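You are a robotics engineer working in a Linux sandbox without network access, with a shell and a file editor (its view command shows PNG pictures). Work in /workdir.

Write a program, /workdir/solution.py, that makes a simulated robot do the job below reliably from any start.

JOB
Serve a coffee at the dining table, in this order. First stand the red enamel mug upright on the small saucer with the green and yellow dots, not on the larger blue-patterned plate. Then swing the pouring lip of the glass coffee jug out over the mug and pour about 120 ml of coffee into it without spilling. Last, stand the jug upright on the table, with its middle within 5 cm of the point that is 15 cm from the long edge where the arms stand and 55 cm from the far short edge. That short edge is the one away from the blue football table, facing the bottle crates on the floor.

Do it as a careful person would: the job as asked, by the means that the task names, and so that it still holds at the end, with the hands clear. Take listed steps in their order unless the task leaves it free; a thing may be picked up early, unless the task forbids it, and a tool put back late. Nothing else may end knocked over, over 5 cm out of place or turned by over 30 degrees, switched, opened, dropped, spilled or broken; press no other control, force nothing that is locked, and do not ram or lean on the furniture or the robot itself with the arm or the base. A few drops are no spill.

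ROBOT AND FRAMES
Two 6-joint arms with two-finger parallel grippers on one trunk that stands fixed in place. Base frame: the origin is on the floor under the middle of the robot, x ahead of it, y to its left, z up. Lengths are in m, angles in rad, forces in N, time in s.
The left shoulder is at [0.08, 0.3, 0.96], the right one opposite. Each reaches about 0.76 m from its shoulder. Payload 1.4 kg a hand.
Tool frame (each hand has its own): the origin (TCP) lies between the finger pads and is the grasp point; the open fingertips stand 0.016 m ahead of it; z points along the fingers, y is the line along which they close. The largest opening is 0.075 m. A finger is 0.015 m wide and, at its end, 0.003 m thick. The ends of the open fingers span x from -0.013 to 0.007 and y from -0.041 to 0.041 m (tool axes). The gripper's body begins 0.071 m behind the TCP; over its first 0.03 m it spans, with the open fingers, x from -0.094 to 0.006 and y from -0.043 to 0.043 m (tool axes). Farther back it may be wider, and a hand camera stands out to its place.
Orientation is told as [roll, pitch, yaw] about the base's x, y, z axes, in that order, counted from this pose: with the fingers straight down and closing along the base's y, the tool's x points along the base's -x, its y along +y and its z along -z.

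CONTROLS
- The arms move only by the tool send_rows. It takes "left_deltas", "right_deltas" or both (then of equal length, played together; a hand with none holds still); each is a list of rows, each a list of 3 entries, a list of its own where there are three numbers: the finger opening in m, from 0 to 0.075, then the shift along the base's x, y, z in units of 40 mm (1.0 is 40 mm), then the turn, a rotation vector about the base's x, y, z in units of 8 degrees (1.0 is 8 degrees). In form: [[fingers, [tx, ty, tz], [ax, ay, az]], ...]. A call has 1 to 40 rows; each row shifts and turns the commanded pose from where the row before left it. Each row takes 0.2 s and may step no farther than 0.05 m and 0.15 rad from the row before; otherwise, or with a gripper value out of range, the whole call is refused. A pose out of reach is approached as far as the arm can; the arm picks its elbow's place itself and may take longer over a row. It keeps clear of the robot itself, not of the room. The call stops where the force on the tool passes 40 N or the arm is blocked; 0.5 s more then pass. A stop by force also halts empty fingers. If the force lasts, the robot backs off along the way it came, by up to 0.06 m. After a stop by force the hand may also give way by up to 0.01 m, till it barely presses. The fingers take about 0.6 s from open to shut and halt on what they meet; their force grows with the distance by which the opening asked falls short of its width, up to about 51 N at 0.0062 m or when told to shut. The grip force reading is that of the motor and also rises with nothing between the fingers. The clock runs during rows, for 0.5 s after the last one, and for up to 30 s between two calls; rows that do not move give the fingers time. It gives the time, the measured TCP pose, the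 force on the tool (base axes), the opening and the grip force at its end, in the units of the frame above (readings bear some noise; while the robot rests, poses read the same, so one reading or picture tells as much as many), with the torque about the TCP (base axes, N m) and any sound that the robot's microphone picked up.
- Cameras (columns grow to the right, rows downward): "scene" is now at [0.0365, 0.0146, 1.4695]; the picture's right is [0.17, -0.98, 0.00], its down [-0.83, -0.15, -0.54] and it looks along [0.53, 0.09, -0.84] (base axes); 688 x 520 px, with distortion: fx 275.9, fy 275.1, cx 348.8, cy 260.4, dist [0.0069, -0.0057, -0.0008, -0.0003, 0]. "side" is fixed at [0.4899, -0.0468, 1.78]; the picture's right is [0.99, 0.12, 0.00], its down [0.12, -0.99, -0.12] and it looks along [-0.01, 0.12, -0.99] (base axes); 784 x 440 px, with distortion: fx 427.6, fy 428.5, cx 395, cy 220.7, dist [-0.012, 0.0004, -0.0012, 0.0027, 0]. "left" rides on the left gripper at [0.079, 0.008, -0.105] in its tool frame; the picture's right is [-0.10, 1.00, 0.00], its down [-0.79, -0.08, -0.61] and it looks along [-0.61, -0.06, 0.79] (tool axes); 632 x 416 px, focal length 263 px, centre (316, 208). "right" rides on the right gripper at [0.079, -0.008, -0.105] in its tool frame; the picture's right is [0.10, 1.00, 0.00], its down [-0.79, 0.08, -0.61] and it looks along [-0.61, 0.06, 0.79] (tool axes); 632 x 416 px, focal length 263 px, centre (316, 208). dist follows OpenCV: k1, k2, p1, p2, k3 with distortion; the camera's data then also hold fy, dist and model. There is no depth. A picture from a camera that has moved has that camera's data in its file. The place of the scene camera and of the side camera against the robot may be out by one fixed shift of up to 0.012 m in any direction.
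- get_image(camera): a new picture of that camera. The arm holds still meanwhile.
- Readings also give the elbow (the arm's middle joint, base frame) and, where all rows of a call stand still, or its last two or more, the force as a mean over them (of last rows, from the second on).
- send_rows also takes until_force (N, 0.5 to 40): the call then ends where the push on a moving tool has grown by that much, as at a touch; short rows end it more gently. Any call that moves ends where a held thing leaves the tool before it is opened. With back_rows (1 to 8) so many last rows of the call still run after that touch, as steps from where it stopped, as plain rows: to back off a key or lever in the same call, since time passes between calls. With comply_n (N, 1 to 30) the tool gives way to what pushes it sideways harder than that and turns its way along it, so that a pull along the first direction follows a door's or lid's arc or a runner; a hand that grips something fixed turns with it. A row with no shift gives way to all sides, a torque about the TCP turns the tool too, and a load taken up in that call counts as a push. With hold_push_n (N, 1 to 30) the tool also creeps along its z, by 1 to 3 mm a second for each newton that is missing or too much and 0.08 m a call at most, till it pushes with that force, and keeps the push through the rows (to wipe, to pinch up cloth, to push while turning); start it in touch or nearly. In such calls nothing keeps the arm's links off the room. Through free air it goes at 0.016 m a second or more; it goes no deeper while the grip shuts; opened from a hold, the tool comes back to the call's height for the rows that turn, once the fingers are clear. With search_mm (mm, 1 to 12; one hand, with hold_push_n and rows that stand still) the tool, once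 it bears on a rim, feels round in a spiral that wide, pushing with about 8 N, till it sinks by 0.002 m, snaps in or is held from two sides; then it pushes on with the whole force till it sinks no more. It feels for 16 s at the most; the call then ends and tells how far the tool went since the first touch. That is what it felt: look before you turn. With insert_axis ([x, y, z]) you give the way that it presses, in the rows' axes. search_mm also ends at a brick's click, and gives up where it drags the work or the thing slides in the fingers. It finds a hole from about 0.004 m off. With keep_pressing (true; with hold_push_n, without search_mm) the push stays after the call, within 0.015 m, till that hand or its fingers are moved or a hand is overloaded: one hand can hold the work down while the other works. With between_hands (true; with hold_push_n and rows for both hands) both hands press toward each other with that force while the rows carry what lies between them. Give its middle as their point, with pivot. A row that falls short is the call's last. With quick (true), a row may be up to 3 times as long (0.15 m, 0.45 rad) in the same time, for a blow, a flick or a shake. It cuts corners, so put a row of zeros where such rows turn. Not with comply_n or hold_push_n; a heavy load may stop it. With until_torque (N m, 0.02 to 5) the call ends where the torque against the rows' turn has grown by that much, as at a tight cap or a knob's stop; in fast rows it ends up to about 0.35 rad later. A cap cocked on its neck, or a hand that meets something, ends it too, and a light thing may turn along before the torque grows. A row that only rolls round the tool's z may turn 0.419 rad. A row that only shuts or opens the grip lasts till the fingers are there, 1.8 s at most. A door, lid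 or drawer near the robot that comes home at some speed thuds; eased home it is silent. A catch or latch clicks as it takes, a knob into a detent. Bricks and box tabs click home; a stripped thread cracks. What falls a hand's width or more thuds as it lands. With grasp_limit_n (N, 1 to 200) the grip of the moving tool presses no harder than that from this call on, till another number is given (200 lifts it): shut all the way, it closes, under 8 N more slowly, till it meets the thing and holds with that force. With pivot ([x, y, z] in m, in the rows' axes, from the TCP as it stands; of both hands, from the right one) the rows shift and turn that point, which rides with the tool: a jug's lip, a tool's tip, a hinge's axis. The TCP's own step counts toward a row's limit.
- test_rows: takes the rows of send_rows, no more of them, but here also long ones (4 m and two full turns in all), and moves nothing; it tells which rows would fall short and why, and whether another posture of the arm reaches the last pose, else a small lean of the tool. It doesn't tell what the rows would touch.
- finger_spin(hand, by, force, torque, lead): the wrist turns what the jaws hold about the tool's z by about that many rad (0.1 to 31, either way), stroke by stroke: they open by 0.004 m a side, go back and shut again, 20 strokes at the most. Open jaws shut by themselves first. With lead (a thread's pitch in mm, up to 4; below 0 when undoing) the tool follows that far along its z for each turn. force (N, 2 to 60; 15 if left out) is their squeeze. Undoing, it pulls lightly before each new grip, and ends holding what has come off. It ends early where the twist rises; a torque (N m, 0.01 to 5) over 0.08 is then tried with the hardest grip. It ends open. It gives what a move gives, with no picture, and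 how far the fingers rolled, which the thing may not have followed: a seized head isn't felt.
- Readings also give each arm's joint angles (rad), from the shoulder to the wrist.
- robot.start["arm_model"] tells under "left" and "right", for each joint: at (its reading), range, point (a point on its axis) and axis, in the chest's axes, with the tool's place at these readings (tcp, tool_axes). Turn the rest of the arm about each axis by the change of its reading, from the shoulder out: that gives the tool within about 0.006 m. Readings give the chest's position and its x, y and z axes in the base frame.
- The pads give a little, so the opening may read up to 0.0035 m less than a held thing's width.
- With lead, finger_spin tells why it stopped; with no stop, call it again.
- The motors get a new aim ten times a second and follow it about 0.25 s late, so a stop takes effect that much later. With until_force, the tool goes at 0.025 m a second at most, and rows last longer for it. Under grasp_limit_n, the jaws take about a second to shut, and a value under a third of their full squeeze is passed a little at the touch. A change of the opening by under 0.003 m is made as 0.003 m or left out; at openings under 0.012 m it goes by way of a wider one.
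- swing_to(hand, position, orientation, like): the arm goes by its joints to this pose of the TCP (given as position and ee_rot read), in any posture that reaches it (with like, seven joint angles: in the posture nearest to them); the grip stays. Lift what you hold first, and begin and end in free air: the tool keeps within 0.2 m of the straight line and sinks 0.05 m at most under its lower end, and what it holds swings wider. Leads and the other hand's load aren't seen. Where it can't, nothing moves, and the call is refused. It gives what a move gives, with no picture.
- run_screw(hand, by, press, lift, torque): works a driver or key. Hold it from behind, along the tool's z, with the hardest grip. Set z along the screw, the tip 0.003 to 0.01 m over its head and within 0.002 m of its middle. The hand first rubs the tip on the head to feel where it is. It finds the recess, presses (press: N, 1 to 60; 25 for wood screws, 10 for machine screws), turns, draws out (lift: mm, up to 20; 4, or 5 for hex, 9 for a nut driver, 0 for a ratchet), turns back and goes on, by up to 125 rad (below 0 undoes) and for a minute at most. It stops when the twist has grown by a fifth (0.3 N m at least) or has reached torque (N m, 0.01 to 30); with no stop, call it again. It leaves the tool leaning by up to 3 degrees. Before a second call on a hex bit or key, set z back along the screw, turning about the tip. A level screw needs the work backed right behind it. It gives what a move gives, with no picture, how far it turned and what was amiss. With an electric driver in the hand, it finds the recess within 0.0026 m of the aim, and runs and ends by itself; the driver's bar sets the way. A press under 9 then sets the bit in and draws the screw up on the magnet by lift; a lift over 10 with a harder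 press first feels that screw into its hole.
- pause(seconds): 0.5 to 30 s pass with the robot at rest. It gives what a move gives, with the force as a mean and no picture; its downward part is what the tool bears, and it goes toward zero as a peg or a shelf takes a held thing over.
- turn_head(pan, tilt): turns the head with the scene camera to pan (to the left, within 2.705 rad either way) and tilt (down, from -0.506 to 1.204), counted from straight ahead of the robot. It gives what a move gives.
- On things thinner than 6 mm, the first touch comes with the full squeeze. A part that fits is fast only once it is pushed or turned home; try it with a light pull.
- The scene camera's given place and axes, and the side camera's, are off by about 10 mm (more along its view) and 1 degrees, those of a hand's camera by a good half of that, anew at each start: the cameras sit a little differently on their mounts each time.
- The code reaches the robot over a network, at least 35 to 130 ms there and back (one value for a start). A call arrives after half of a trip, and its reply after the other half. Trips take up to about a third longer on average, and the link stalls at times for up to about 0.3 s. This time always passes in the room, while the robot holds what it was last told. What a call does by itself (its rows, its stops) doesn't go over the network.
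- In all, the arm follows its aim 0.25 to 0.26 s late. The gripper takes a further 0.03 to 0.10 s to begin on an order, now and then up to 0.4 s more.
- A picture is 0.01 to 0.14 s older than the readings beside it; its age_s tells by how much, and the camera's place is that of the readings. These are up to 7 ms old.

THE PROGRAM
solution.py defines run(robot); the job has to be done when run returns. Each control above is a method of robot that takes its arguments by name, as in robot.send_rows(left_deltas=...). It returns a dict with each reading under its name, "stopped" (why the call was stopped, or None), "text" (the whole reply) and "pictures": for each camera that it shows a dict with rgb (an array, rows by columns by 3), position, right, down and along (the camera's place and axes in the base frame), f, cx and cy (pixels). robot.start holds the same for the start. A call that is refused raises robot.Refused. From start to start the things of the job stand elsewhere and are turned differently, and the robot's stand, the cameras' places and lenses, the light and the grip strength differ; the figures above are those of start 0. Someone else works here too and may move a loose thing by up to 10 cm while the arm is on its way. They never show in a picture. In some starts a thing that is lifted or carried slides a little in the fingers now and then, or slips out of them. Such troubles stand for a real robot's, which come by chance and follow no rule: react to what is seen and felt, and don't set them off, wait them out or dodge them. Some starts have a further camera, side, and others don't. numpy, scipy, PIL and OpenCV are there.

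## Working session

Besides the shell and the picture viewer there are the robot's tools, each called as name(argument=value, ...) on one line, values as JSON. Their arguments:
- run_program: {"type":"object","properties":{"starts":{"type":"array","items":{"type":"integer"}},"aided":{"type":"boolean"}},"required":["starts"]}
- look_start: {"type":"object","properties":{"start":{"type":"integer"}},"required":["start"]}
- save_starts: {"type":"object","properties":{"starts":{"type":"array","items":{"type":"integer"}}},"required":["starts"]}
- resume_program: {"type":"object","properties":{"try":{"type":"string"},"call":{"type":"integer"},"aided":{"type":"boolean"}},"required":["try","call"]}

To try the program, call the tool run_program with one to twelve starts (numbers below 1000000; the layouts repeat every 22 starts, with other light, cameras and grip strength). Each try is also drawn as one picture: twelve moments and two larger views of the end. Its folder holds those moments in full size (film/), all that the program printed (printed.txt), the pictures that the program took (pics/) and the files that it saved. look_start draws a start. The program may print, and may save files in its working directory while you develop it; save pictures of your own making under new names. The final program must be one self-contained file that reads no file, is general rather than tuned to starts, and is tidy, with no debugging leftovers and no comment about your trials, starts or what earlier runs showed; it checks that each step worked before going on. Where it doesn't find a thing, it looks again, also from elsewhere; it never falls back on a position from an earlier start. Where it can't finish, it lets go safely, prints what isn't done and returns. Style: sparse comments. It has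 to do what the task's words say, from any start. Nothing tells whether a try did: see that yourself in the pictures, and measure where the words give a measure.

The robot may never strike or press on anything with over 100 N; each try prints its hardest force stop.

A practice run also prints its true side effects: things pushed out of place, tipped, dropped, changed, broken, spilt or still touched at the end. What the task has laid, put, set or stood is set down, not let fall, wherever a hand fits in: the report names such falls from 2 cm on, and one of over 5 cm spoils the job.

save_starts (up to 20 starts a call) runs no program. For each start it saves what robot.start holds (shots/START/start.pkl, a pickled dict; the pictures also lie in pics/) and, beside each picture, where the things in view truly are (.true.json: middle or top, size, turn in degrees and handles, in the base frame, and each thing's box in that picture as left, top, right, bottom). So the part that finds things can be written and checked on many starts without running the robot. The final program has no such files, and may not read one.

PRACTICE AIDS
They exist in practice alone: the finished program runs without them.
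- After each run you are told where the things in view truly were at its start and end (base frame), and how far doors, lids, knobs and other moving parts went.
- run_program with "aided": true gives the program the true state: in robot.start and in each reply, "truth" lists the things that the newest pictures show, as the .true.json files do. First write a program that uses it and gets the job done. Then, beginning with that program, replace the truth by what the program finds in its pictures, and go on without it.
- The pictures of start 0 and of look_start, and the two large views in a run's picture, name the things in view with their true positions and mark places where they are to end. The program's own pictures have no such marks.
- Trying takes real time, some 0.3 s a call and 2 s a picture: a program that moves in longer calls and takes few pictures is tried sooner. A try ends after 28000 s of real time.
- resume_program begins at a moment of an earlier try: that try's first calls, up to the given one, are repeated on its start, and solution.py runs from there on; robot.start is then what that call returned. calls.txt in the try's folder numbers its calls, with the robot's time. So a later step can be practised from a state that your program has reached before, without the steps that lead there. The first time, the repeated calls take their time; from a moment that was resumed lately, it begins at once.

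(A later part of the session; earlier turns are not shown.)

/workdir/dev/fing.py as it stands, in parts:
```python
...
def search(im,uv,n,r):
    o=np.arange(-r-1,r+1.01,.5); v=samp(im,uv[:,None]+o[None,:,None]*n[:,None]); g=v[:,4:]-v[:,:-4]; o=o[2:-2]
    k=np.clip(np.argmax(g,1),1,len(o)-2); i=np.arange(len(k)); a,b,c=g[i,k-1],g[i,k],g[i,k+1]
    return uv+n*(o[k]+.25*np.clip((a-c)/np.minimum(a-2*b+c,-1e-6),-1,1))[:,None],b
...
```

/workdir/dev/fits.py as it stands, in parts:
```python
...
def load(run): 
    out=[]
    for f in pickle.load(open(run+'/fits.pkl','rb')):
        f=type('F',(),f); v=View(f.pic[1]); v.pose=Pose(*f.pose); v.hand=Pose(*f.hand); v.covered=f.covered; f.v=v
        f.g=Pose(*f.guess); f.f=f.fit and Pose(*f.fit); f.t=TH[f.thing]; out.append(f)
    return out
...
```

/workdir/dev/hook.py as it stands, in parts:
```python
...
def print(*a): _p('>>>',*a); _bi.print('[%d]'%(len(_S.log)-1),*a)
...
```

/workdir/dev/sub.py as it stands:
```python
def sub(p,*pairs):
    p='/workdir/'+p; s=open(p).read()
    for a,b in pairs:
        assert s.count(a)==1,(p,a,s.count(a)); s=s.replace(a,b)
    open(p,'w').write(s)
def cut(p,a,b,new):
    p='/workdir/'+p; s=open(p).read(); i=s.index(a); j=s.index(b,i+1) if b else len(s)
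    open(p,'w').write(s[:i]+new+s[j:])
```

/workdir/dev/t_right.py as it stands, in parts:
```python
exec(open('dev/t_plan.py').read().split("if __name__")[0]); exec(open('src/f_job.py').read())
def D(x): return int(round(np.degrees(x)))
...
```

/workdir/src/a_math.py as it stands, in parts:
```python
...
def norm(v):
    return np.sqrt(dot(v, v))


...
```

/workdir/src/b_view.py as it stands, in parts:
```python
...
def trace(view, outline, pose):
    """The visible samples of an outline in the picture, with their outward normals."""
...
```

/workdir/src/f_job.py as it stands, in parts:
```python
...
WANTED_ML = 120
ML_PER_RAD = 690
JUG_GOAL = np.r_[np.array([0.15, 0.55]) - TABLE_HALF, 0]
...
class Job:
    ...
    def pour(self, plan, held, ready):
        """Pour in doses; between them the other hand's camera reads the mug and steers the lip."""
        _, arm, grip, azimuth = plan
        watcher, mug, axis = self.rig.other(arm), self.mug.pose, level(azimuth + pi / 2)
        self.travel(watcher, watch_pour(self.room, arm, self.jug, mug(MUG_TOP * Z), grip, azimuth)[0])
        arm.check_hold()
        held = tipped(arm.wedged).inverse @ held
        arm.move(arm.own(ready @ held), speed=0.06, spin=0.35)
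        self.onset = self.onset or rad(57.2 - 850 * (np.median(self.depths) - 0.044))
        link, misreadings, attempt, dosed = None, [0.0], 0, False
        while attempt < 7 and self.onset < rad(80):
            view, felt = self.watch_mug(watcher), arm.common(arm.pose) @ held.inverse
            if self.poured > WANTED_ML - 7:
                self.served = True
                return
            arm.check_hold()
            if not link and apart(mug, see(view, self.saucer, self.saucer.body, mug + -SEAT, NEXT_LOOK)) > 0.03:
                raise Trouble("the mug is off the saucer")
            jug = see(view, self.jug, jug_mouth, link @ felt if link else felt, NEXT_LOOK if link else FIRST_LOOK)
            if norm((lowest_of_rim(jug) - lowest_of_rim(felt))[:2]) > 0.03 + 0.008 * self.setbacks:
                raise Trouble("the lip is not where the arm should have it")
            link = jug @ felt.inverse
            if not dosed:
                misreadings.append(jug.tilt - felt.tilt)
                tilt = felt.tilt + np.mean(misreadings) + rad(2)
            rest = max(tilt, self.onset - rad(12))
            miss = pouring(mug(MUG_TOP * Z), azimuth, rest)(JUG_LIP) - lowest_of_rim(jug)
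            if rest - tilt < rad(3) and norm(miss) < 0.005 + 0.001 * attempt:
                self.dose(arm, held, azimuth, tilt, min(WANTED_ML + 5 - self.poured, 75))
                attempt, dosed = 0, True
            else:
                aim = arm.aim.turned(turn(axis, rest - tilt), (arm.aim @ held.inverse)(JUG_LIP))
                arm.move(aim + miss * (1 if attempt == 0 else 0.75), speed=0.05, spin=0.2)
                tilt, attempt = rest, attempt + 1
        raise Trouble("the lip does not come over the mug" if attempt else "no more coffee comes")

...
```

run_program(starts=[52,53,54,55,56,57,58,59,60,61,62,63], aided=true)

```text
start 52: the program ran to its end; ended at 190 s after 104 calls; force stops 0; side effects: none; picture: runs/064_start52/film.png
truly, at the start (base frame, m): enamel mug middle [0.587, 0.212, 0.799], turned -11.0 degrees; painted saucer middle [0.563, -0.061, 0.772], turned -148.0 degrees; coffee jug middle [0.612, -0.357, 0.812], turned -116.0 degrees; dining table top [0.9, -0.15, 0.76], turned 0.0 degrees; four-six domino middle [0.623, -0.525, 0.765], turned 146.0 degrees; blue-rimmed glass middle [0.725, 0.47, 0.818], turned 10.0 degrees; six-six domino middle [0.702, -0.514, 0.765], turned -169.0 degrees; blank-one domino middle [0.628, -0.606, 0.765], turned -111.0 degrees; one-three domino middle [0.71, -0.598, 0.765], turned 95.0 degrees
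truly, at the end (base frame, m): enamel mug middle [0.575, -0.073, 0.807], turned -14.0 degrees; painted saucer middle [0.563, -0.061, 0.772], turned -148.0 degrees; coffee jug middle [0.617, -0.321, 0.812], turned -70.0 degrees; dining table top [0.9, -0.15, 0.76], turned 0.0 degrees
[104] END cpu 35 ml [0, 78] 123

start 53: the program ran to its end; ended at 323 s after 150 calls; force stops 0; side effects: none; picture: runs/064_start53/film.png
truly, at the start (base frame, m): enamel mug middle [0.576, 0.41, 0.799], turned 51.0 degrees; painted saucer middle [0.564, 0.112, 0.772], turned 138.0 degrees; coffee jug middle [0.668, -0.151, 0.812], turned 46.0 degrees; dining table top [0.9, 0.05, 0.76], turned 0.0 degrees; four-six domino middle [0.623, -0.325, 0.765], turned 146.0 degrees; blank-one domino middle [0.628, -0.406, 0.765], turned -111.0 degrees; one-two domino middle [0.636, -0.486, 0.765], turned 72.0 degrees; six-six domino middle [0.702, -0.314, 0.765], turned -169.0 degrees; one-three domino middle [0.71, -0.398, 0.765], turned 95.0 degrees; two-six domino middle [0.625, -0.568, 0.765], turned 58.0 degrees; two-five domino middle [0.713, -0.483, 0.765], turned 116.0 degrees; blank-two domino middle [0.785, -0.318, 0.765], turned 143.0 degrees; three-four domino middle [0.786, -0.4, 0.765], turned 100.0 degrees; two-two domino middle [0.716, -0.577, 0.765], turned -17.0 degrees; blank-three domino middle [0.785, -0.477, 0.765], turned 155.0 degrees
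truly, at the end (base frame, m): enamel mug middle [0.576, 0.109, 0.807], turned 9.0 degrees; painted saucer middle [0.564, 0.112, 0.772], turned 138.0 degrees; coffee jug middle [0.611, -0.114, 0.812], turned -162.0 degrees; dining table top [0.9, 0.05, 0.76], turned 0.0 degrees
[15] the mug has been moved
[112] the load has slipped in the left hand
[150] END cpu 48 ml [0, 92] 121

start 54: the program ran to its end; ended at 198 s after 101 calls; force stops 0; side effects: none; picture: runs/064_start54/film.png
truly, at the start (base frame, m): enamel mug middle [0.643, 0.286, 0.799], turned -29.0 degrees; painted saucer middle [0.544, 0.082, 0.772], turned 98.0 degrees; coffee jug middle [0.593, -0.212, 0.812], turned 74.0 degrees; four-six domino middle [0.623, -0.525, 0.765], turned 146.0 degrees; blue-rimmed glass middle [0.725, 0.47, 0.818], turned 10.0 degrees; six-six domino middle [0.702, -0.514, 0.765], turned -169.0 degrees; blank-one domino middle [0.628, -0.606, 0.765], turned -111.0 degrees; one-three domino middle [0.71, -0.598, 0.765], turned 95.0 degrees
truly, at the end (base frame, m): enamel mug middle [0.554, 0.069, 0.807], turned -18.0 degrees; painted saucer middle [0.544, 0.082, 0.772], turned 98.0 degrees; coffee jug middle [0.639, -0.326, 0.812], turned 21.0 degrees; dining table top [0.9, -0.15, 0.76], turned 0.0 degrees
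[15] the mug has been moved
[101] END cpu 35 ml [0, 57] 113

start 55: the program ran to its end; ended at 192 s after 94 calls; force stops 0; side effects: none; picture: runs/064_start55/film.png
truly, at the start (base frame, m): enamel mug middle [0.478, 0.275, 0.799], turned -18.0 degrees; painted saucer middle [0.426, 0.092, 0.772], turned -125.0 degrees; coffee jug middle [0.622, -0.169, 0.812], turned 140.0 degrees; dining table top [0.742, 0.177, 0.76], turned 45.0 degrees; green chilli sauce bottle middle [0.558, 0.361, 0.837], turned -45.0 degrees; citronella candle middle [0.424, 0.495, 0.802], turned 45.0 degrees; blue-rimmed glass middle [0.18, 0.491, 0.818], turned 55.0 degrees; palm basket middle [0.721, 0.199, 0.796], turned 45.0 degrees; tostada middle [0.721, 0.198, 0.783], turned -135.0 degrees; tostada middle [0.72, 0.198, 0.779], turned 45.0 degrees; tostada middle [0.72, 0.199, 0.771], turned -99.0 degrees; painted plate middle [0.622, 0.651, 0.772], turned 120.0 degrees; four-six domino middle [0.812, -0.284, 0.765], turned -169.0 degrees; blue-rimmed glass middle [0.428, 0.739, 0.818], turned -136.0 degrees
truly, at the end (base frame, m): enamel mug middle [0.435, 0.1, 0.807], turned 43.0 degrees; painted saucer middle [0.426, 0.092, 0.772], turned -125.0 degrees; coffee jug middle [0.689, -0.163, 0.812], turned -39.0 degrees; dining table top [0.742, 0.177, 0.76], turned 45.0 degrees; blue-rimmed glass middle [0.18, 0.491, 0.818], turned 55.0 degrees; citronella candle middle [0.424, 0.495, 0.802], turned 45.0 degrees; blue-rimmed glass middle [0.428, 0.739, 0.818], turned -136.0 degrees; green chilli sauce bottle middle [0.558, 0.361, 0.837], turned -45.0 degrees
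[94] END cpu 30 ml [0, 52] 122

start 56: the program ran to its end; ended at 232 s after 121 calls; force stops 0; side effects: none; picture: runs/064_start56/film.png
truly, at the start (base frame, m): enamel mug middle [0.588, 0.334, 0.799], turned -110.0 degrees; painted saucer middle [0.555, 0.06, 0.772], turned -23.0 degrees; coffee jug middle [0.689, -0.202, 0.812], turned -91.0 degrees; dining table top [0.85, -0.15, 0.76], turned 0.0 degrees; four-six domino middle [0.573, -0.525, 0.765], turned 146.0 degrees; six-six domino middle [0.652, -0.514, 0.765], turned -169.0 degrees; blue-rimmed glass middle [0.675, 0.47, 0.818], turned 10.0 degrees; blank-one domino middle [0.578, -0.606, 0.765], turned -111.0 degrees; one-three domino middle [0.66, -0.598, 0.765], turned 95.0 degrees; blank-two domino middle [0.735, -0.518, 0.765], turned 143.0 degrees; one-two domino middle [0.586, -0.686, 0.765], turned 72.0 degrees
truly, at the end (base frame, m): enamel mug middle [0.535, 0.054, 0.807], turned -170.0 degrees; painted saucer middle [0.555, 0.06, 0.772], turned -23.0 degrees; coffee jug middle [0.581, -0.322, 0.812], turned 6.0 degrees; dining table top [0.85, -0.15, 0.76], turned 0.0 degrees; four-six domino middle [0.573, -0.525, 0.765], turned 146.0 degrees; blank-one domino middle [0.578, -0.606, 0.765], turned -111.0 degrees
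[15] the mug is not where it was expected
[121] END cpu 41 ml [0, 69] 117

start 57: the program ran to its end; ended at 197 s after 98 calls; force stops 0; side effects: none; picture: runs/064_start57/film.png
truly, at the start (base frame, m): enamel mug middle [0.509, 0.337, 0.799], turned 127.0 degrees; painted saucer middle [0.53, -0.01, 0.772], turned -85.0 degrees; coffee jug middle [0.525, -0.331, 0.812], turned 30.0 degrees; dining table top [0.85, -0.2, 0.76], turned 0.0 degrees; four-six domino middle [0.573, -0.575, 0.765], turned 146.0 degrees; blue-rimmed glass middle [0.675, 0.42, 0.818], turned 10.0 degrees; six-six domino middle [0.652, -0.564, 0.765], turned -169.0 degrees; blank-one domino middle [0.578, -0.656, 0.765], turned -111.0 degrees; blank-two domino middle [0.735, -0.568, 0.765], turned 143.0 degrees; one-three domino middle [0.66, -0.648, 0.765], turned 95.0 degrees
truly, at the end (base frame, m): enamel mug middle [0.51, -0.012, 0.807], turned 171.0 degrees; painted saucer middle [0.53, -0.01, 0.772], turned -85.0 degrees; coffee jug middle [0.584, -0.382, 0.812], turned 9.0 degrees; dining table top [0.85, -0.2, 0.76], turned 0.0 degrees; four-six domino middle [0.573, -0.575, 0.765], turned 146.0 degrees
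[98] END cpu 32 ml [0, 80] 121

start 58: the program ran to its end; ended at 209 s after 103 calls; force stops 0; side effects: none; picture: runs/064_start58/film.png
truly, at the start (base frame, m): enamel mug middle [0.662, 0.3, 0.799], turned -28.0 degrees; painted saucer middle [0.54, 0.077, 0.772], turned -91.0 degrees; coffee jug middle [0.672, -0.138, 0.812], turned -86.0 degrees; dining table top [0.9, 0.05, 0.76], turned 0.0 degrees; four-six domino middle [0.623, -0.325, 0.765], turned 146.0 degrees; blank-one domino middle [0.628, -0.406, 0.765], turned -111.0 degrees; one-two domino middle [0.636, -0.486, 0.765], turned 72.0 degrees; six-six domino middle [0.702, -0.314, 0.765], turned -169.0 degrees; one-three domino middle [0.71, -0.398, 0.765], turned 95.0 degrees; two-six domino middle [0.625, -0.568, 0.765], turned 58.0 degrees; blank-two domino middle [0.785, -0.318, 0.765], turned 143.0 degrees; three-four domino middle [0.786, -0.4, 0.765], turned 100.0 degrees; two-two domino middle [0.716, -0.577, 0.765], turned -17.0 degrees
truly, at the end (base frame, m): enamel mug middle [0.547, 0.068, 0.807], turned -9.0 degrees; painted saucer middle [0.54, 0.077, 0.772], turned -91.0 degrees; coffee jug middle [0.653, -0.131, 0.812], turned 28.0 degrees; dining table top [0.9, 0.05, 0.76], turned 0.0 degrees
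[17] the mug is not where it was expected
[103] END cpu 36 ml [0, 78] 117

start 59: the program ran to its end; ended at 234 s after 115 calls; force stops 0; side effects: none; picture: runs/064_start59/film.png
truly, at the start (base frame, m): enamel mug middle [0.561, 0.198, 0.799], turned 27.0 degrees; painted saucer middle [0.552, 0.021, 0.772], turned -105.0 degrees; coffee jug middle [0.617, -0.304, 0.812], turned -105.0 degrees; dining table top [0.9, -0.15, 0.76], turned 0.0 degrees; four-six domino middle [0.623, -0.525, 0.765], turned 146.0 degrees; blue-rimmed glass middle [0.725, 0.47, 0.818], turned 10.0 degrees; six-six domino middle [0.702, -0.514, 0.765], turned -169.0 degrees; blank-one domino middle [0.628, -0.606, 0.765], turned -111.0 degrees; green chilli sauce bottle middle [0.784, 0.18, 0.837], turned -90.0 degrees; one-three domino middle [0.71, -0.598, 0.765], turned 95.0 degrees
truly, at the end (base frame, m): enamel mug middle [0.566, 0.019, 0.807], turned 10.0 degrees; painted saucer middle [0.552, 0.021, 0.772], turned -105.0 degrees; coffee jug middle [0.613, -0.328, 0.812], turned 16.0 degrees; dining table top [0.9, -0.15, 0.76], turned 0.0 degrees
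[78] the load has slipped in the right hand
[115] END cpu 36 ml [0, 85] 116

start 60: the program ran to its end; ended at 262 s after 141 calls; force stops 0; side effects: none; picture: runs/064_start60/film.png
truly, at the start (base frame, m): enamel mug middle [0.551, 0.201, 0.799], turned 127.0 degrees; painted saucer middle [0.559, -0.03, 0.772], turned 180.0 degrees; coffee jug middle [0.592, -0.32, 0.812], turned -178.0 degrees; dining table top [0.9, -0.15, 0.76], turned 0.0 degrees; four-six domino middle [0.623, -0.525, 0.765], turned 146.0 degrees; blue-rimmed glass middle [0.725, 0.47, 0.818], turned 10.0 degrees; six-six domino middle [0.702, -0.514, 0.765], turned -169.0 degrees; blank-one domino middle [0.628, -0.606, 0.765], turned -111.0 degrees; one-three domino middle [0.71, -0.598, 0.765], turned 95.0 degrees
truly, at the end (base frame, m): enamel mug middle [0.538, -0.034, 0.807], turned 167.0 degrees; painted saucer middle [0.559, -0.03, 0.772], turned 180.0 degrees; coffee jug middle [0.616, -0.335, 0.812], turned -2.0 degrees; dining table top [0.9, -0.15, 0.76], turned 0.0 degrees
[59] the right arm stopped: stopped in row 12 (right hand): the held thing left the tool; the commanded pose is now the measured one
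[141] END cpu 46 ml [0, 92] 121

start 61: the program ran to its end; ended at 192 s after 94 calls; force stops 0; side effects: none; picture: runs/064_start61/film.png
truly, at the start (base frame, m): enamel mug middle [0.6, 0.158, 0.799], turned -132.0 degrees; painted saucer middle [0.527, -0.032, 0.772], turned -119.0 degrees; coffee jug middle [0.501, -0.272, 0.812], turned 103.0 degrees; dining table top [0.85, -0.2, 0.76], turned 0.0 degrees; blue-rimmed glass middle [0.675, 0.42, 0.818], turned 10.0 degrees; four-six domino middle [0.573, -0.575, 0.765], turned 146.0 degrees; six-six domino middle [0.652, -0.564, 0.765], turned -169.0 degrees; green chilli sauce bottle middle [0.747, 0.13, 0.837], turned -90.0 degrees; palm basket middle [0.747, -0.1, 0.796], turned 0.0 degrees; tostada middle [0.747, -0.1, 0.783], turned 180.0 degrees; tostada middle [0.747, -0.1, 0.779], turned 0.0 degrees; tostada middle [0.747, -0.1, 0.771], turned -144.0 degrees; blank-one domino middle [0.578, -0.656, 0.765], turned -111.0 degrees; blank-two domino middle [0.735, -0.568, 0.765], turned 143.0 degrees
truly, at the end (base frame, m): enamel mug middle [0.509, -0.04, 0.807], turned -166.0 degrees; painted saucer middle [0.527, -0.032, 0.772], turned -119.0 degrees; coffee jug middle [0.575, -0.383, 0.812], turned 9.0 degrees; dining table top [0.85, -0.2, 0.76], turned 0.0 degrees; four-six domino middle [0.573, -0.575, 0.765], turned 146.0 degrees
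[94] END cpu 32 ml [0, 98, 112] 131

start 62: the program ran to its end; ended at 189 s after 95 calls; force stops 0; side effects: none; picture: runs/064_start62/film.png
truly, at the start (base frame, m): enamel mug middle [0.639, 0.245, 0.799], turned -7.0 degrees; painted saucer middle [0.532, -0.026, 0.772], turned -122.0 degrees; coffee jug middle [0.517, -0.297, 0.812], turned -99.0 degrees; four-six domino middle [0.573, -0.525, 0.765], turned 146.0 degrees; blue-rimmed glass middle [0.675, 0.47, 0.818], turned 10.0 degrees; six-six domino middle [0.652, -0.514, 0.765], turned -169.0 degrees; blank-one domino middle [0.578, -0.606, 0.765], turned -111.0 degrees; one-three domino middle [0.66, -0.598, 0.765], turned 95.0 degrees; green chilli sauce bottle middle [0.791, 0.18, 0.837], turned -90.0 degrees; blank-two domino middle [0.735, -0.518, 0.765], turned 143.0 degrees; one-two domino middle [0.586, -0.686, 0.765], turned 72.0 degrees
truly, at the end (base frame, m): enamel mug middle [0.544, -0.03, 0.807], turned -3.0 degrees; painted saucer middle [0.532, -0.026, 0.772], turned -122.0 degrees; coffee jug middle [0.59, -0.325, 0.812], turned 22.0 degrees; dining table top [0.85, -0.15, 0.76], turned 0.0 degrees; four-six domino middle [0.573, -0.525, 0.765], turned 146.0 degrees; blank-one domino middle [0.578, -0.606, 0.765], turned -111.0 degrees
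[95] END cpu 30 ml [0, 67] 115

start 63: the program ran to its end; ended at 161 s after 75 calls; force stops 0; side effects: none; picture: runs/064_start63/film.png
truly, at the start (base frame, m): enamel mug middle [0.585, 0.147, 0.799], turned -97.0 degrees; painted saucer middle [0.459, -0.161, 0.772], turned -123.0 degrees; coffee jug middle [0.57, -0.466, 0.812], turned -3.0 degrees; dining table top [0.8, -0.35, 0.76], turned 0.0 degrees; blue-rimmed glass middle [0.625, 0.27, 0.818], turned 10.0 degrees; palm basket middle [0.8, -0.195, 0.796], turned 0.0 degrees; tostada middle [0.8, -0.195, 0.783], turned -180.0 degrees
truly, at the end (base frame, m): enamel mug middle [0.439, -0.167, 0.807], turned -176.0 degrees; painted saucer middle [0.459, -0.161, 0.772], turned -123.0 degrees; coffee jug middle [0.526, -0.542, 0.812], turned -20.0 degrees; dining table top [0.8, -0.35, 0.76], turned 0.0 degrees
[75] END cpu 26 ml [0, 51, 110] 121
```

```bash
cd /workdir && python - <<'EOF'
exec(open('dev/sub.py').read())
sub('src/f_job.py',('min(WANTED_ML + 5 - self.poured, 75)','min(WANTED_ML + 2 - self.poured, 75)'),('ML_PER_RAD = 690','ML_PER_RAD = 600'),('rad(57.2 - 850','rad(56.3 - 850'),('WANTED_ML - 7','WANTED_ML - 8'))
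EOF
cat > dev/digest.py <<'EOF'
# per-run end state from aided logs
import sys,glob,pickle,numpy as np,re
for r in sorted(sum((glob.glob('runs/%s_*'%a) for a in sys.argv[1:]),[])):
    L=pickle.load(open(r+'/log.pkl','rb')); T={}; S0={}
    for k,d in L:
        for t in d.get('truth',[]) or []: T[t['name']]=t; S0.setdefault(t['name'],t)
    lv=lambda a:np.array([np.cos(np.radians(a)),np.sin(np.radians(a))])
    m,s,j,tb=T['enamel mug'],T['painted saucer'],T['coffee jug'],T['dining table']
    c=tb.get('top',tb.get('centre')); goal=np.array(c[:2])-0.27*lv(tb['yaw'])-0.17*lv(tb['yaw']+90)
    ax=np.array(j['centre'][:2])+0.0275*lv(j['yaw']+90)
    me=np.array(m['centre'][:2])-0.0185*lv(m['yaw'])-s['centre'][:2]
    tr=open(r+'/trace.txt').read()
    moved=[(n,round(1000*np.linalg.norm(np.subtract(T[n]['centre'],S0[n]['centre'])))) for n in ('painted saucer',) ]
    print(r[5:],'mug',np.round(me*1000).astype(int),'t',m['tilt'],'jug box %d axis %d'%(1000*np.linalg.norm(j['centre'][:2]-goal),1000*np.linalg.norm(ax-goal)),'saucer moved',moved[0][1],re.search('ml \[.*',tr).group(0))
EOF
python dev/digest.py 064; ./mk dev/hook.py
```

```text
064_start52 mug [-6 -8] t 0 jug box 13 axis 15 saucer moved 0 ml [0, 78] 123
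064_start53 mug [-6 -6] t 0 jug box 19 axis 22 saucer moved 0 ml [0, 92] 121
064_start54 mug [-8 -7] t 0 jug box 10 axis 19 saucer moved 0 ml [0, 57] 113
064_start55 mug [-5 -5] t 0 jug box 33 axis 35 saucer moved 0 ml [0, 52] 122
064_start56 mug [-2 -3] t 0 jug box 2 axis 25 saucer moved 0 ml [0, 69] 117
064_start57 mug [-2 -5] t 0 jug box 12 axis 15 saucer moved 0 ml [0, 80] 121
064_start58 mug [-11  -6] t 0 jug box 25 axis 16 saucer moved 0 ml [0, 78] 117
064_start59 mug [-4 -5] t 0 jug box 18 axis 30 saucer moved 0 ml [0, 85] 116
064_start60 mug [-3 -8] t 0 jug box 20 axis 18 saucer moved 0 ml [0, 92] 121
064_start61 mug [ 0 -4] t 0 jug box 13 axis 16 saucer moved 0 ml [0, 98, 112] 131
064_start62 mug [-6 -3] t 0 jug box 11 axis 20 saucer moved 0 ml [0, 67] 115
064_start63 mug [-2 -5] t 0 jug box 22 axis 6 saucer moved 0 ml [0, 51, 110] 121/workdir/dev/digest.py:14: SyntaxWarning: invalid escape sequence '\['
  print(r[5:],'mug',np.round(me*1000).astype(int),'t',m['tilt'],'jug box %d axis %d'%(1000*np.linalg.norm(j['centre'][:2]-goal),1000*np.linalg.norm(ax-goal)),'saucer moved',moved[0][1],re.search('ml \[.*',tr).group(0))
```

run_program(starts=[64,65,66,67,68,69,70,71,72,73,74,75], aided=true)

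```text
start 64: the program ran to its end; ended at 219 s after 115 calls; force stops 0; side effects: none; picture: runs/065_start64/film.png
truly, at the start (base frame, m): enamel mug middle [0.522, -0.006, 0.799], turned -1.0 degrees; painted saucer middle [0.486, -0.161, 0.772], turned 69.0 degrees; coffee jug middle [0.467, -0.447, 0.812], turned 173.0 degrees; dining table top [0.8, -0.2, 0.76], turned 0.0 degrees; blue-rimmed glass middle [0.625, 0.42, 0.818], turned 10.0 degrees; four-six domino middle [0.523, -0.575, 0.765], turned 146.0 degrees; six-six domino middle [0.602, -0.564, 0.765], turned -169.0 degrees; blank-one domino middle [0.528, -0.656, 0.765], turned -111.0 degrees; blank-two domino middle [0.685, -0.568, 0.765], turned 143.0 degrees; citronella candle middle [0.8, 0.25, 0.802], turned 0.0 degrees; palm basket middle [0.8, -0.239, 0.796], turned 0.0 degrees; tostada middle [0.8, -0.239, 0.783], turned -180.0 degrees; tostada middle [0.8, -0.239, 0.779], turned 0.0 degrees; tostada middle [0.8, -0.239, 0.771], turned -144.0 degrees; one-three domino middle [0.61, -0.648, 0.765], turned 95.0 degrees
truly, at the end (base frame, m): enamel mug middle [0.497, -0.162, 0.807], turned 2.0 degrees; painted saucer middle [0.486, -0.161, 0.772], turned 69.0 degrees; coffee jug middle [0.531, -0.379, 0.812], turned -1.0 degrees; dining table top [0.8, -0.2, 0.76], turned 0.0 degrees; four-six domino middle [0.523, -0.575, 0.765], turned 146.0 degrees; blank-one domino middle [0.528, -0.656, 0.765], turned -111.0 degrees
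[115] END cpu 34 ml [0, 76] 119

start 65: the program ran to its end; ended at 185 s after 98 calls; force stops 0; side effects: none; picture: runs/065_start65/film.png
truly, at the start (base frame, m): enamel mug middle [0.607, 0.286, 0.799], turned -71.0 degrees; painted saucer middle [0.546, 0.055, 0.772], turned -82.0 degrees; coffee jug middle [0.594, -0.184, 0.812], turned -28.0 degrees; dining table top [0.9, -0.05, 0.76], turned 0.0 degrees; four-six domino middle [0.623, -0.425, 0.765], turned 146.0 degrees; blank-one domino middle [0.628, -0.506, 0.765], turned -111.0 degrees; six-six domino middle [0.702, -0.414, 0.765], turned -169.0 degrees; one-two domino middle [0.636, -0.586, 0.765], turned 72.0 degrees; green chilli sauce bottle middle [0.808, 0.28, 0.837], turned -90.0 degrees; blank-two domino middle [0.785, -0.418, 0.765], turned 143.0 degrees; blue-rimmed glass middle [0.725, 0.57, 0.818], turned 10.0 degrees; two-five domino middle [0.713, -0.583, 0.765], turned 116.0 degrees; two-six domino middle [0.625, -0.668, 0.765], turned 58.0 degrees
truly, at the end (base frame, m): enamel mug middle [0.562, 0.051, 0.807], turned -3.0 degrees; painted saucer middle [0.546, 0.055, 0.772], turned -82.0 degrees; coffee jug middle [0.632, -0.23, 0.812], turned 12.0 degrees; dining table top [0.9, -0.05, 0.76], turned 0.0 degrees
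[56] the right arm stopped: stopped in row 14 (right hand): the held thing left the tool; the commanded pose is now the measured one
[98] END cpu 29 ml [0, 58] 125

start 66: the program ran to its end; ended at 149 s after 76 calls; force stops 0; side effects: none; picture: runs/065_start66/film.png
truly, at the start (base frame, m): enamel mug middle [0.479, 0.267, 0.799], turned -42.0 degrees; painted saucer middle [0.509, 0.034, 0.772], turned -30.0 degrees; coffee jug middle [0.663, -0.167, 0.812], turned -56.0 degrees; dining table top [0.813, 0.177, 0.76], turned 45.0 degrees; green chilli sauce bottle middle [0.558, 0.388, 0.837], turned -45.0 degrees; citronella candle middle [0.495, 0.495, 0.802], turned 45.0 degrees; blue-rimmed glass middle [0.251, 0.491, 0.818], turned 55.0 degrees; palm basket middle [0.721, 0.226, 0.796], turned 45.0 degrees; tostada middle [0.721, 0.225, 0.783], turned -135.0 degrees
truly, at the end (base frame, m): enamel mug middle [0.521, 0.04, 0.807], turned 39.0 degrees; painted saucer middle [0.509, 0.034, 0.772], turned -30.0 degrees; coffee jug middle [0.738, -0.154, 0.812], turned -18.0 degrees; dining table top [0.813, 0.177, 0.76], turned 45.0 degrees; blue-rimmed glass middle [0.251, 0.491, 0.818], turned 55.0 degrees; citronella candle middle [0.495, 0.495, 0.802], turned 45.0 degrees; green chilli sauce bottle middle [0.558, 0.388, 0.837], turned -45.0 degrees; blue-rimmed glass middle [0.499, 0.739, 0.818], turned -136.0 degrees
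[76] END cpu 23 ml [0, 72] 120

start 67: the program ran to its end; ended at 560 s after 275 calls; force stops 0; side effects: spilled 11 ml or g; something was spilt; picture: runs/065_start67/film.png
truly, at the start (base frame, m): enamel mug middle [0.534, 0.272, 0.799], turned 64.0 degrees; painted saucer middle [0.551, 0.085, 0.772], turned -96.0 degrees; coffee jug middle [0.558, -0.121, 0.812], turned -1.0 degrees; dining table top [0.9, -0.05, 0.76], turned 0.0 degrees; four-six domino middle [0.623, -0.425, 0.765], turned 146.0 degrees; blank-one domino middle [0.628, -0.506, 0.765], turned -111.0 degrees; six-six domino middle [0.702, -0.414, 0.765], turned -169.0 degrees; one-three domino middle [0.71, -0.498, 0.765], turned 95.0 degrees; green chilli sauce bottle middle [0.781, 0.28, 0.837], turned -90.0 degrees; one-two domino middle [0.636, -0.586, 0.765], turned 72.0 degrees; blank-two domino middle [0.785, -0.418, 0.765], turned 143.0 degrees; blue-rimmed glass middle [0.725, 0.57, 0.818], turned 10.0 degrees; two-five domino middle [0.713, -0.583, 0.765], turned 116.0 degrees
truly, at the end (base frame, m): enamel mug middle [0.564, 0.083, 0.807], turned 10.0 degrees; painted saucer middle [0.551, 0.085, 0.772], turned -96.0 degrees; coffee jug middle [0.604, -0.226, 0.812], turned -67.0 degrees; dining table top [0.9, -0.05, 0.76], turned 0.0 degrees
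[94] the right arm fell short with its load
[124] the right arm fell short with its load
[160] the jug cannot be carried with this grip
[275] END cpu 82 ml [0, 64, 65, 68] 113

start 68: the program ran to its end; ended at 189 s after 99 calls; force stops 0; side effects: none; picture: runs/065_start68/film.png
truly, at the start (base frame, m): enamel mug middle [0.516, 0.253, 0.799], turned -177.0 degrees; painted saucer middle [0.576, -0.089, 0.772], turned -133.0 degrees; coffee jug middle [0.666, -0.274, 0.812], turned -89.0 degrees; dining table top [0.85, -0.15, 0.76], turned 0.0 degrees; four-six domino middle [0.573, -0.525, 0.765], turned 146.0 degrees; blue-rimmed glass middle [0.675, 0.47, 0.818], turned 10.0 degrees; six-six domino middle [0.652, -0.514, 0.765], turned -169.0 degrees; blank-one domino middle [0.578, -0.606, 0.765], turned -111.0 degrees; one-three domino middle [0.66, -0.598, 0.765], turned 95.0 degrees; blank-two domino middle [0.735, -0.518, 0.765], turned 143.0 degrees; one-two domino middle [0.586, -0.686, 0.765], turned 72.0 degrees
truly, at the end (base frame, m): enamel mug middle [0.557, -0.095, 0.807], turned -179.0 degrees; painted saucer middle [0.576, -0.089, 0.772], turned -133.0 degrees; coffee jug middle [0.59, -0.328, 0.812], turned 21.0 degrees; dining table top [0.85, -0.15, 0.76], turned 0.0 degrees; four-six domino middle [0.573, -0.525, 0.765], turned 146.0 degrees; blank-one domino middle [0.578, -0.606, 0.765], turned -111.0 degrees
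[99] END cpu 31 ml [0, 64] 129

start 69: the program ran to its end; ended at 192 s after 99 calls; force stops 0; side effects: none; picture: runs/065_start69/film.png
truly, at the start (base frame, m): enamel mug middle [0.653, 0.267, 0.799], turned 140.0 degrees; painted saucer middle [0.543, -0.04, 0.772], turned 166.0 degrees; coffee jug middle [0.5, -0.261, 0.812], turned -151.0 degrees; dining table top [0.85, -0.15, 0.76], turned 0.0 degrees; four-six domino middle [0.573, -0.525, 0.765], turned 146.0 degrees; blue-rimmed glass middle [0.675, 0.47, 0.818], turned 10.0 degrees; six-six domino middle [0.652, -0.514, 0.765], turned -169.0 degrees; blank-one domino middle [0.578, -0.606, 0.765], turned -111.0 degrees; one-three domino middle [0.66, -0.598, 0.765], turned 95.0 degrees; blank-two domino middle [0.735, -0.518, 0.765], turned 143.0 degrees; one-two domino middle [0.586, -0.686, 0.765], turned 72.0 degrees
truly, at the end (base frame, m): enamel mug middle [0.521, -0.043, 0.807], turned 176.0 degrees; painted saucer middle [0.543, -0.04, 0.772], turned 166.0 degrees; coffee jug middle [0.579, -0.327, 0.812], turned 9.0 degrees; dining table top [0.85, -0.15, 0.76], turned 0.0 degrees; four-six domino middle [0.573, -0.525, 0.765], turned 146.0 degrees; blank-one domino middle [0.578, -0.606, 0.765], turned -111.0 degrees
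[99] END cpu 29 ml [0, 70] 123

start 70: the program ran to its end; ended at 205 s after 102 calls; force stops 0; side effects: none; picture: runs/065_start70/film.png
truly, at the start (base frame, m): enamel mug middle [0.631, 0.414, 0.799], turned -62.0 degrees; painted saucer middle [0.533, 0.186, 0.772], turned -159.0 degrees; coffee jug middle [0.682, -0.104, 0.812], turned 77.0 degrees; dining table top [0.85, 0.0, 0.76], turned 0.0 degrees; four-six domino middle [0.573, -0.375, 0.765], turned 146.0 degrees; blank-one domino middle [0.578, -0.456, 0.765], turned -111.0 degrees; six-six domino middle [0.652, -0.364, 0.765], turned -169.0 degrees; one-two domino middle [0.586, -0.536, 0.765], turned 72.0 degrees; blank-two domino middle [0.735, -0.368, 0.765], turned 143.0 degrees; two-five domino middle [0.663, -0.533, 0.765], turned 116.0 degrees; two-six domino middle [0.575, -0.618, 0.765], turned 58.0 degrees; three-four domino middle [0.736, -0.45, 0.765], turned 100.0 degrees; blue-rimmed glass middle [0.675, 0.62, 0.818], turned 10.0 degrees; three-three domino middle [0.814, -0.367, 0.765], turned 149.0 degrees; two-two domino middle [0.666, -0.627, 0.765], turned -17.0 degrees
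truly, at the end (base frame, m): enamel mug middle [0.549, 0.178, 0.807], turned -17.0 degrees; painted saucer middle [0.533, 0.186, 0.772], turned -159.0 degrees; coffee jug middle [0.575, -0.145, 0.812], turned -145.0 degrees; dining table top [0.85, 0.0, 0.76], turned 0.0 degrees; blank-one domino middle [0.578, -0.456, 0.765], turned -111.0 degrees; four-six domino middle [0.573, -0.375, 0.765], turned 146.0 degrees; one-two domino middle [0.586, -0.536, 0.765], turned 72.0 degrees; two-six domino middle [0.575, -0.618, 0.765], turned 58.0 degrees
[102] END cpu 30 ml [0, 85] 127

start 71: the program ran to its end; ended at 222 s after 114 calls; force stops 0; side effects: none; picture: runs/065_start71/film.png
truly, at the start (base frame, m): enamel mug middle [0.539, 0.303, 0.799], turned -49.0 degrees; painted saucer middle [0.556, 0.112, 0.772], turned -117.0 degrees; coffee jug middle [0.627, -0.161, 0.812], turned 55.0 degrees; dining table top [0.9, -0.05, 0.76], turned 0.0 degrees; four-six domino middle [0.623, -0.425, 0.765], turned 146.0 degrees; blank-one domino middle [0.628, -0.506, 0.765], turned -111.0 degrees; six-six domino middle [0.702, -0.414, 0.765], turned -169.0 degrees; one-two domino middle [0.636, -0.586, 0.765], turned 72.0 degrees; blank-two domino middle [0.785, -0.418, 0.765], turned 143.0 degrees; blue-rimmed glass middle [0.725, 0.57, 0.818], turned 10.0 degrees; two-five domino middle [0.713, -0.583, 0.765], turned 116.0 degrees; two-six domino middle [0.625, -0.668, 0.765], turned 58.0 degrees
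truly, at the end (base frame, m): enamel mug middle [0.572, 0.101, 0.807], turned -15.0 degrees; painted saucer middle [0.556, 0.112, 0.772], turned -117.0 degrees; coffee jug middle [0.604, -0.21, 0.812], turned -166.0 degrees; dining table top [0.9, -0.05, 0.76], turned 0.0 degrees
[114] END cpu 34 ml [0, 47] 124

start 72: the program ran to its end; ended at 214 s after 111 calls; force stops 0; side effects: none; picture: runs/065_start72/film.png
truly, at the start (base frame, m): enamel mug middle [0.62, 0.31, 0.799], turned 22.0 degrees; painted saucer middle [0.525, 0.087, 0.772], turned 150.0 degrees; coffee jug middle [0.556, -0.18, 0.812], turned 146.0 degrees; dining table top [0.85, -0.1, 0.76], turned 0.0 degrees; four-six domino middle [0.573, -0.475, 0.765], turned 146.0 degrees; six-six domino middle [0.652, -0.464, 0.765], turned -169.0 degrees; blank-one domino middle [0.578, -0.556, 0.765], turned -111.0 degrees; blue-rimmed glass middle [0.675, 0.52, 0.818], turned 10.0 degrees; one-three domino middle [0.66, -0.548, 0.765], turned 95.0 degrees; blank-two domino middle [0.735, -0.468, 0.765], turned 143.0 degrees; one-two domino middle [0.586, -0.636, 0.765], turned 72.0 degrees; three-four domino middle [0.736, -0.55, 0.765], turned 100.0 degrees; two-five domino middle [0.663, -0.633, 0.765], turned 116.0 degrees
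truly, at the end (base frame, m): enamel mug middle [0.535, 0.082, 0.807], turned 4.0 degrees; painted saucer middle [0.525, 0.087, 0.772], turned 150.0 degrees; coffee jug middle [0.584, -0.282, 0.812], turned 20.0 degrees; dining table top [0.85, -0.1, 0.76], turned 0.0 degrees; four-six domino middle [0.573, -0.475, 0.765], turned 146.0 degrees; blank-one domino middle [0.578, -0.556, 0.765], turned -111.0 degrees
[52] the right arm stopped: stopped in row 21 (right hand): the held thing left the tool; the commanded pose is now the measured one
[111] END cpu 33 ml [0, 66] 125

start 73: the program ran to its end; ended at 212 s after 113 calls; force stops 0; side effects: none; picture: runs/065_start73/film.png
truly, at the start (base frame, m): enamel mug middle [0.528, 0.284, 0.799], turned -92.0 degrees; painted saucer middle [0.553, 0.043, 0.772], turned -14.0 degrees; coffee jug middle [0.616, -0.261, 0.812], turned -128.0 degrees; dining table top [0.9, -0.15, 0.76], turned 0.0 degrees; four-six domino middle [0.623, -0.525, 0.765], turned 146.0 degrees; blue-rimmed glass middle [0.725, 0.47, 0.818], turned 10.0 degrees; six-six domino middle [0.702, -0.514, 0.765], turned -169.0 degrees; blank-one domino middle [0.628, -0.606, 0.765], turned -111.0 degrees; green chilli sauce bottle middle [0.781, 0.18, 0.837], turned -90.0 degrees; one-three domino middle [0.71, -0.598, 0.765], turned 95.0 degrees
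truly, at the end (base frame, m): enamel mug middle [0.566, 0.036, 0.807], turned 0.0 degrees; painted saucer middle [0.553, 0.043, 0.772], turned -14.0 degrees; coffee jug middle [0.608, -0.326, 0.812], turned -80.0 degrees; dining table top [0.9, -0.15, 0.76], turned 0.0 degrees
[19] the mug is not where it was expected
[113] END cpu 36 ml [0, 64] 117

start 74: the program ran to its end; ended at 194 s after 99 calls; force stops 0; side effects: none; picture: runs/065_start74/film.png
truly, at the start (base frame, m): enamel mug middle [0.587, 0.212, 0.799], turned -11.0 degrees; painted saucer middle [0.563, -0.061, 0.772], turned -148.0 degrees; coffee jug middle [0.612, -0.357, 0.812], turned -116.0 degrees; dining table top [0.9, -0.15, 0.76], turned 0.0 degrees; four-six domino middle [0.623, -0.525, 0.765], turned 146.0 degrees; blue-rimmed glass middle [0.725, 0.47, 0.818], turned 10.0 degrees; six-six domino middle [0.702, -0.514, 0.765], turned -169.0 degrees; blank-one domino middle [0.628, -0.606, 0.765], turned -111.0 degrees; one-three domino middle [0.71, -0.598, 0.765], turned 95.0 degrees
truly, at the end (base frame, m): enamel mug middle [0.575, -0.073, 0.807], turned -13.0 degrees; painted saucer middle [0.563, -0.061, 0.772], turned -148.0 degrees; coffee jug middle [0.62, -0.33, 0.812], turned -73.0 degrees; dining table top [0.9, -0.15, 0.76], turned 0.0 degrees
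[99] END cpu 30 ml [0, 81] 122

start 75: the program ran to its end; ended at 241 s after 118 calls; force stops 0; side effects: none; picture: runs/065_start75/film.png
truly, at the start (base frame, m): enamel mug middle [0.576, 0.41, 0.799], turned 51.0 degrees; painted saucer middle [0.564, 0.112, 0.772], turned 138.0 degrees; coffee jug middle [0.668, -0.151, 0.812], turned 46.0 degrees; dining table top [0.9, 0.05, 0.76], turned 0.0 degrees; four-six domino middle [0.623, -0.325, 0.765], turned 146.0 degrees; blank-one domino middle [0.628, -0.406, 0.765], turned -111.0 degrees; one-two domino middle [0.636, -0.486, 0.765], turned 72.0 degrees; six-six domino middle [0.702, -0.314, 0.765], turned -169.0 degrees; one-three domino middle [0.71, -0.398, 0.765], turned 95.0 degrees; two-six domino middle [0.625, -0.568, 0.765], turned 58.0 degrees; two-five domino middle [0.713, -0.483, 0.765], turned 116.0 degrees; blank-two domino middle [0.785, -0.318, 0.765], turned 143.0 degrees; three-four domino middle [0.786, -0.4, 0.765], turned 100.0 degrees; two-two domino middle [0.716, -0.577, 0.765], turned -17.0 degrees; blank-three domino middle [0.785, -0.477, 0.765], turned 155.0 degrees
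truly, at the end (base frame, m): enamel mug middle [0.575, 0.106, 0.807], turned 6.0 degrees; painted saucer middle [0.564, 0.112, 0.772], turned 138.0 degrees; coffee jug middle [0.62, -0.105, 0.812], turned -145.0 degrees; dining table top [0.9, 0.05, 0.76], turned 0.0 degrees
[118] END cpu 39 ml [0, 92, 111] 134
```

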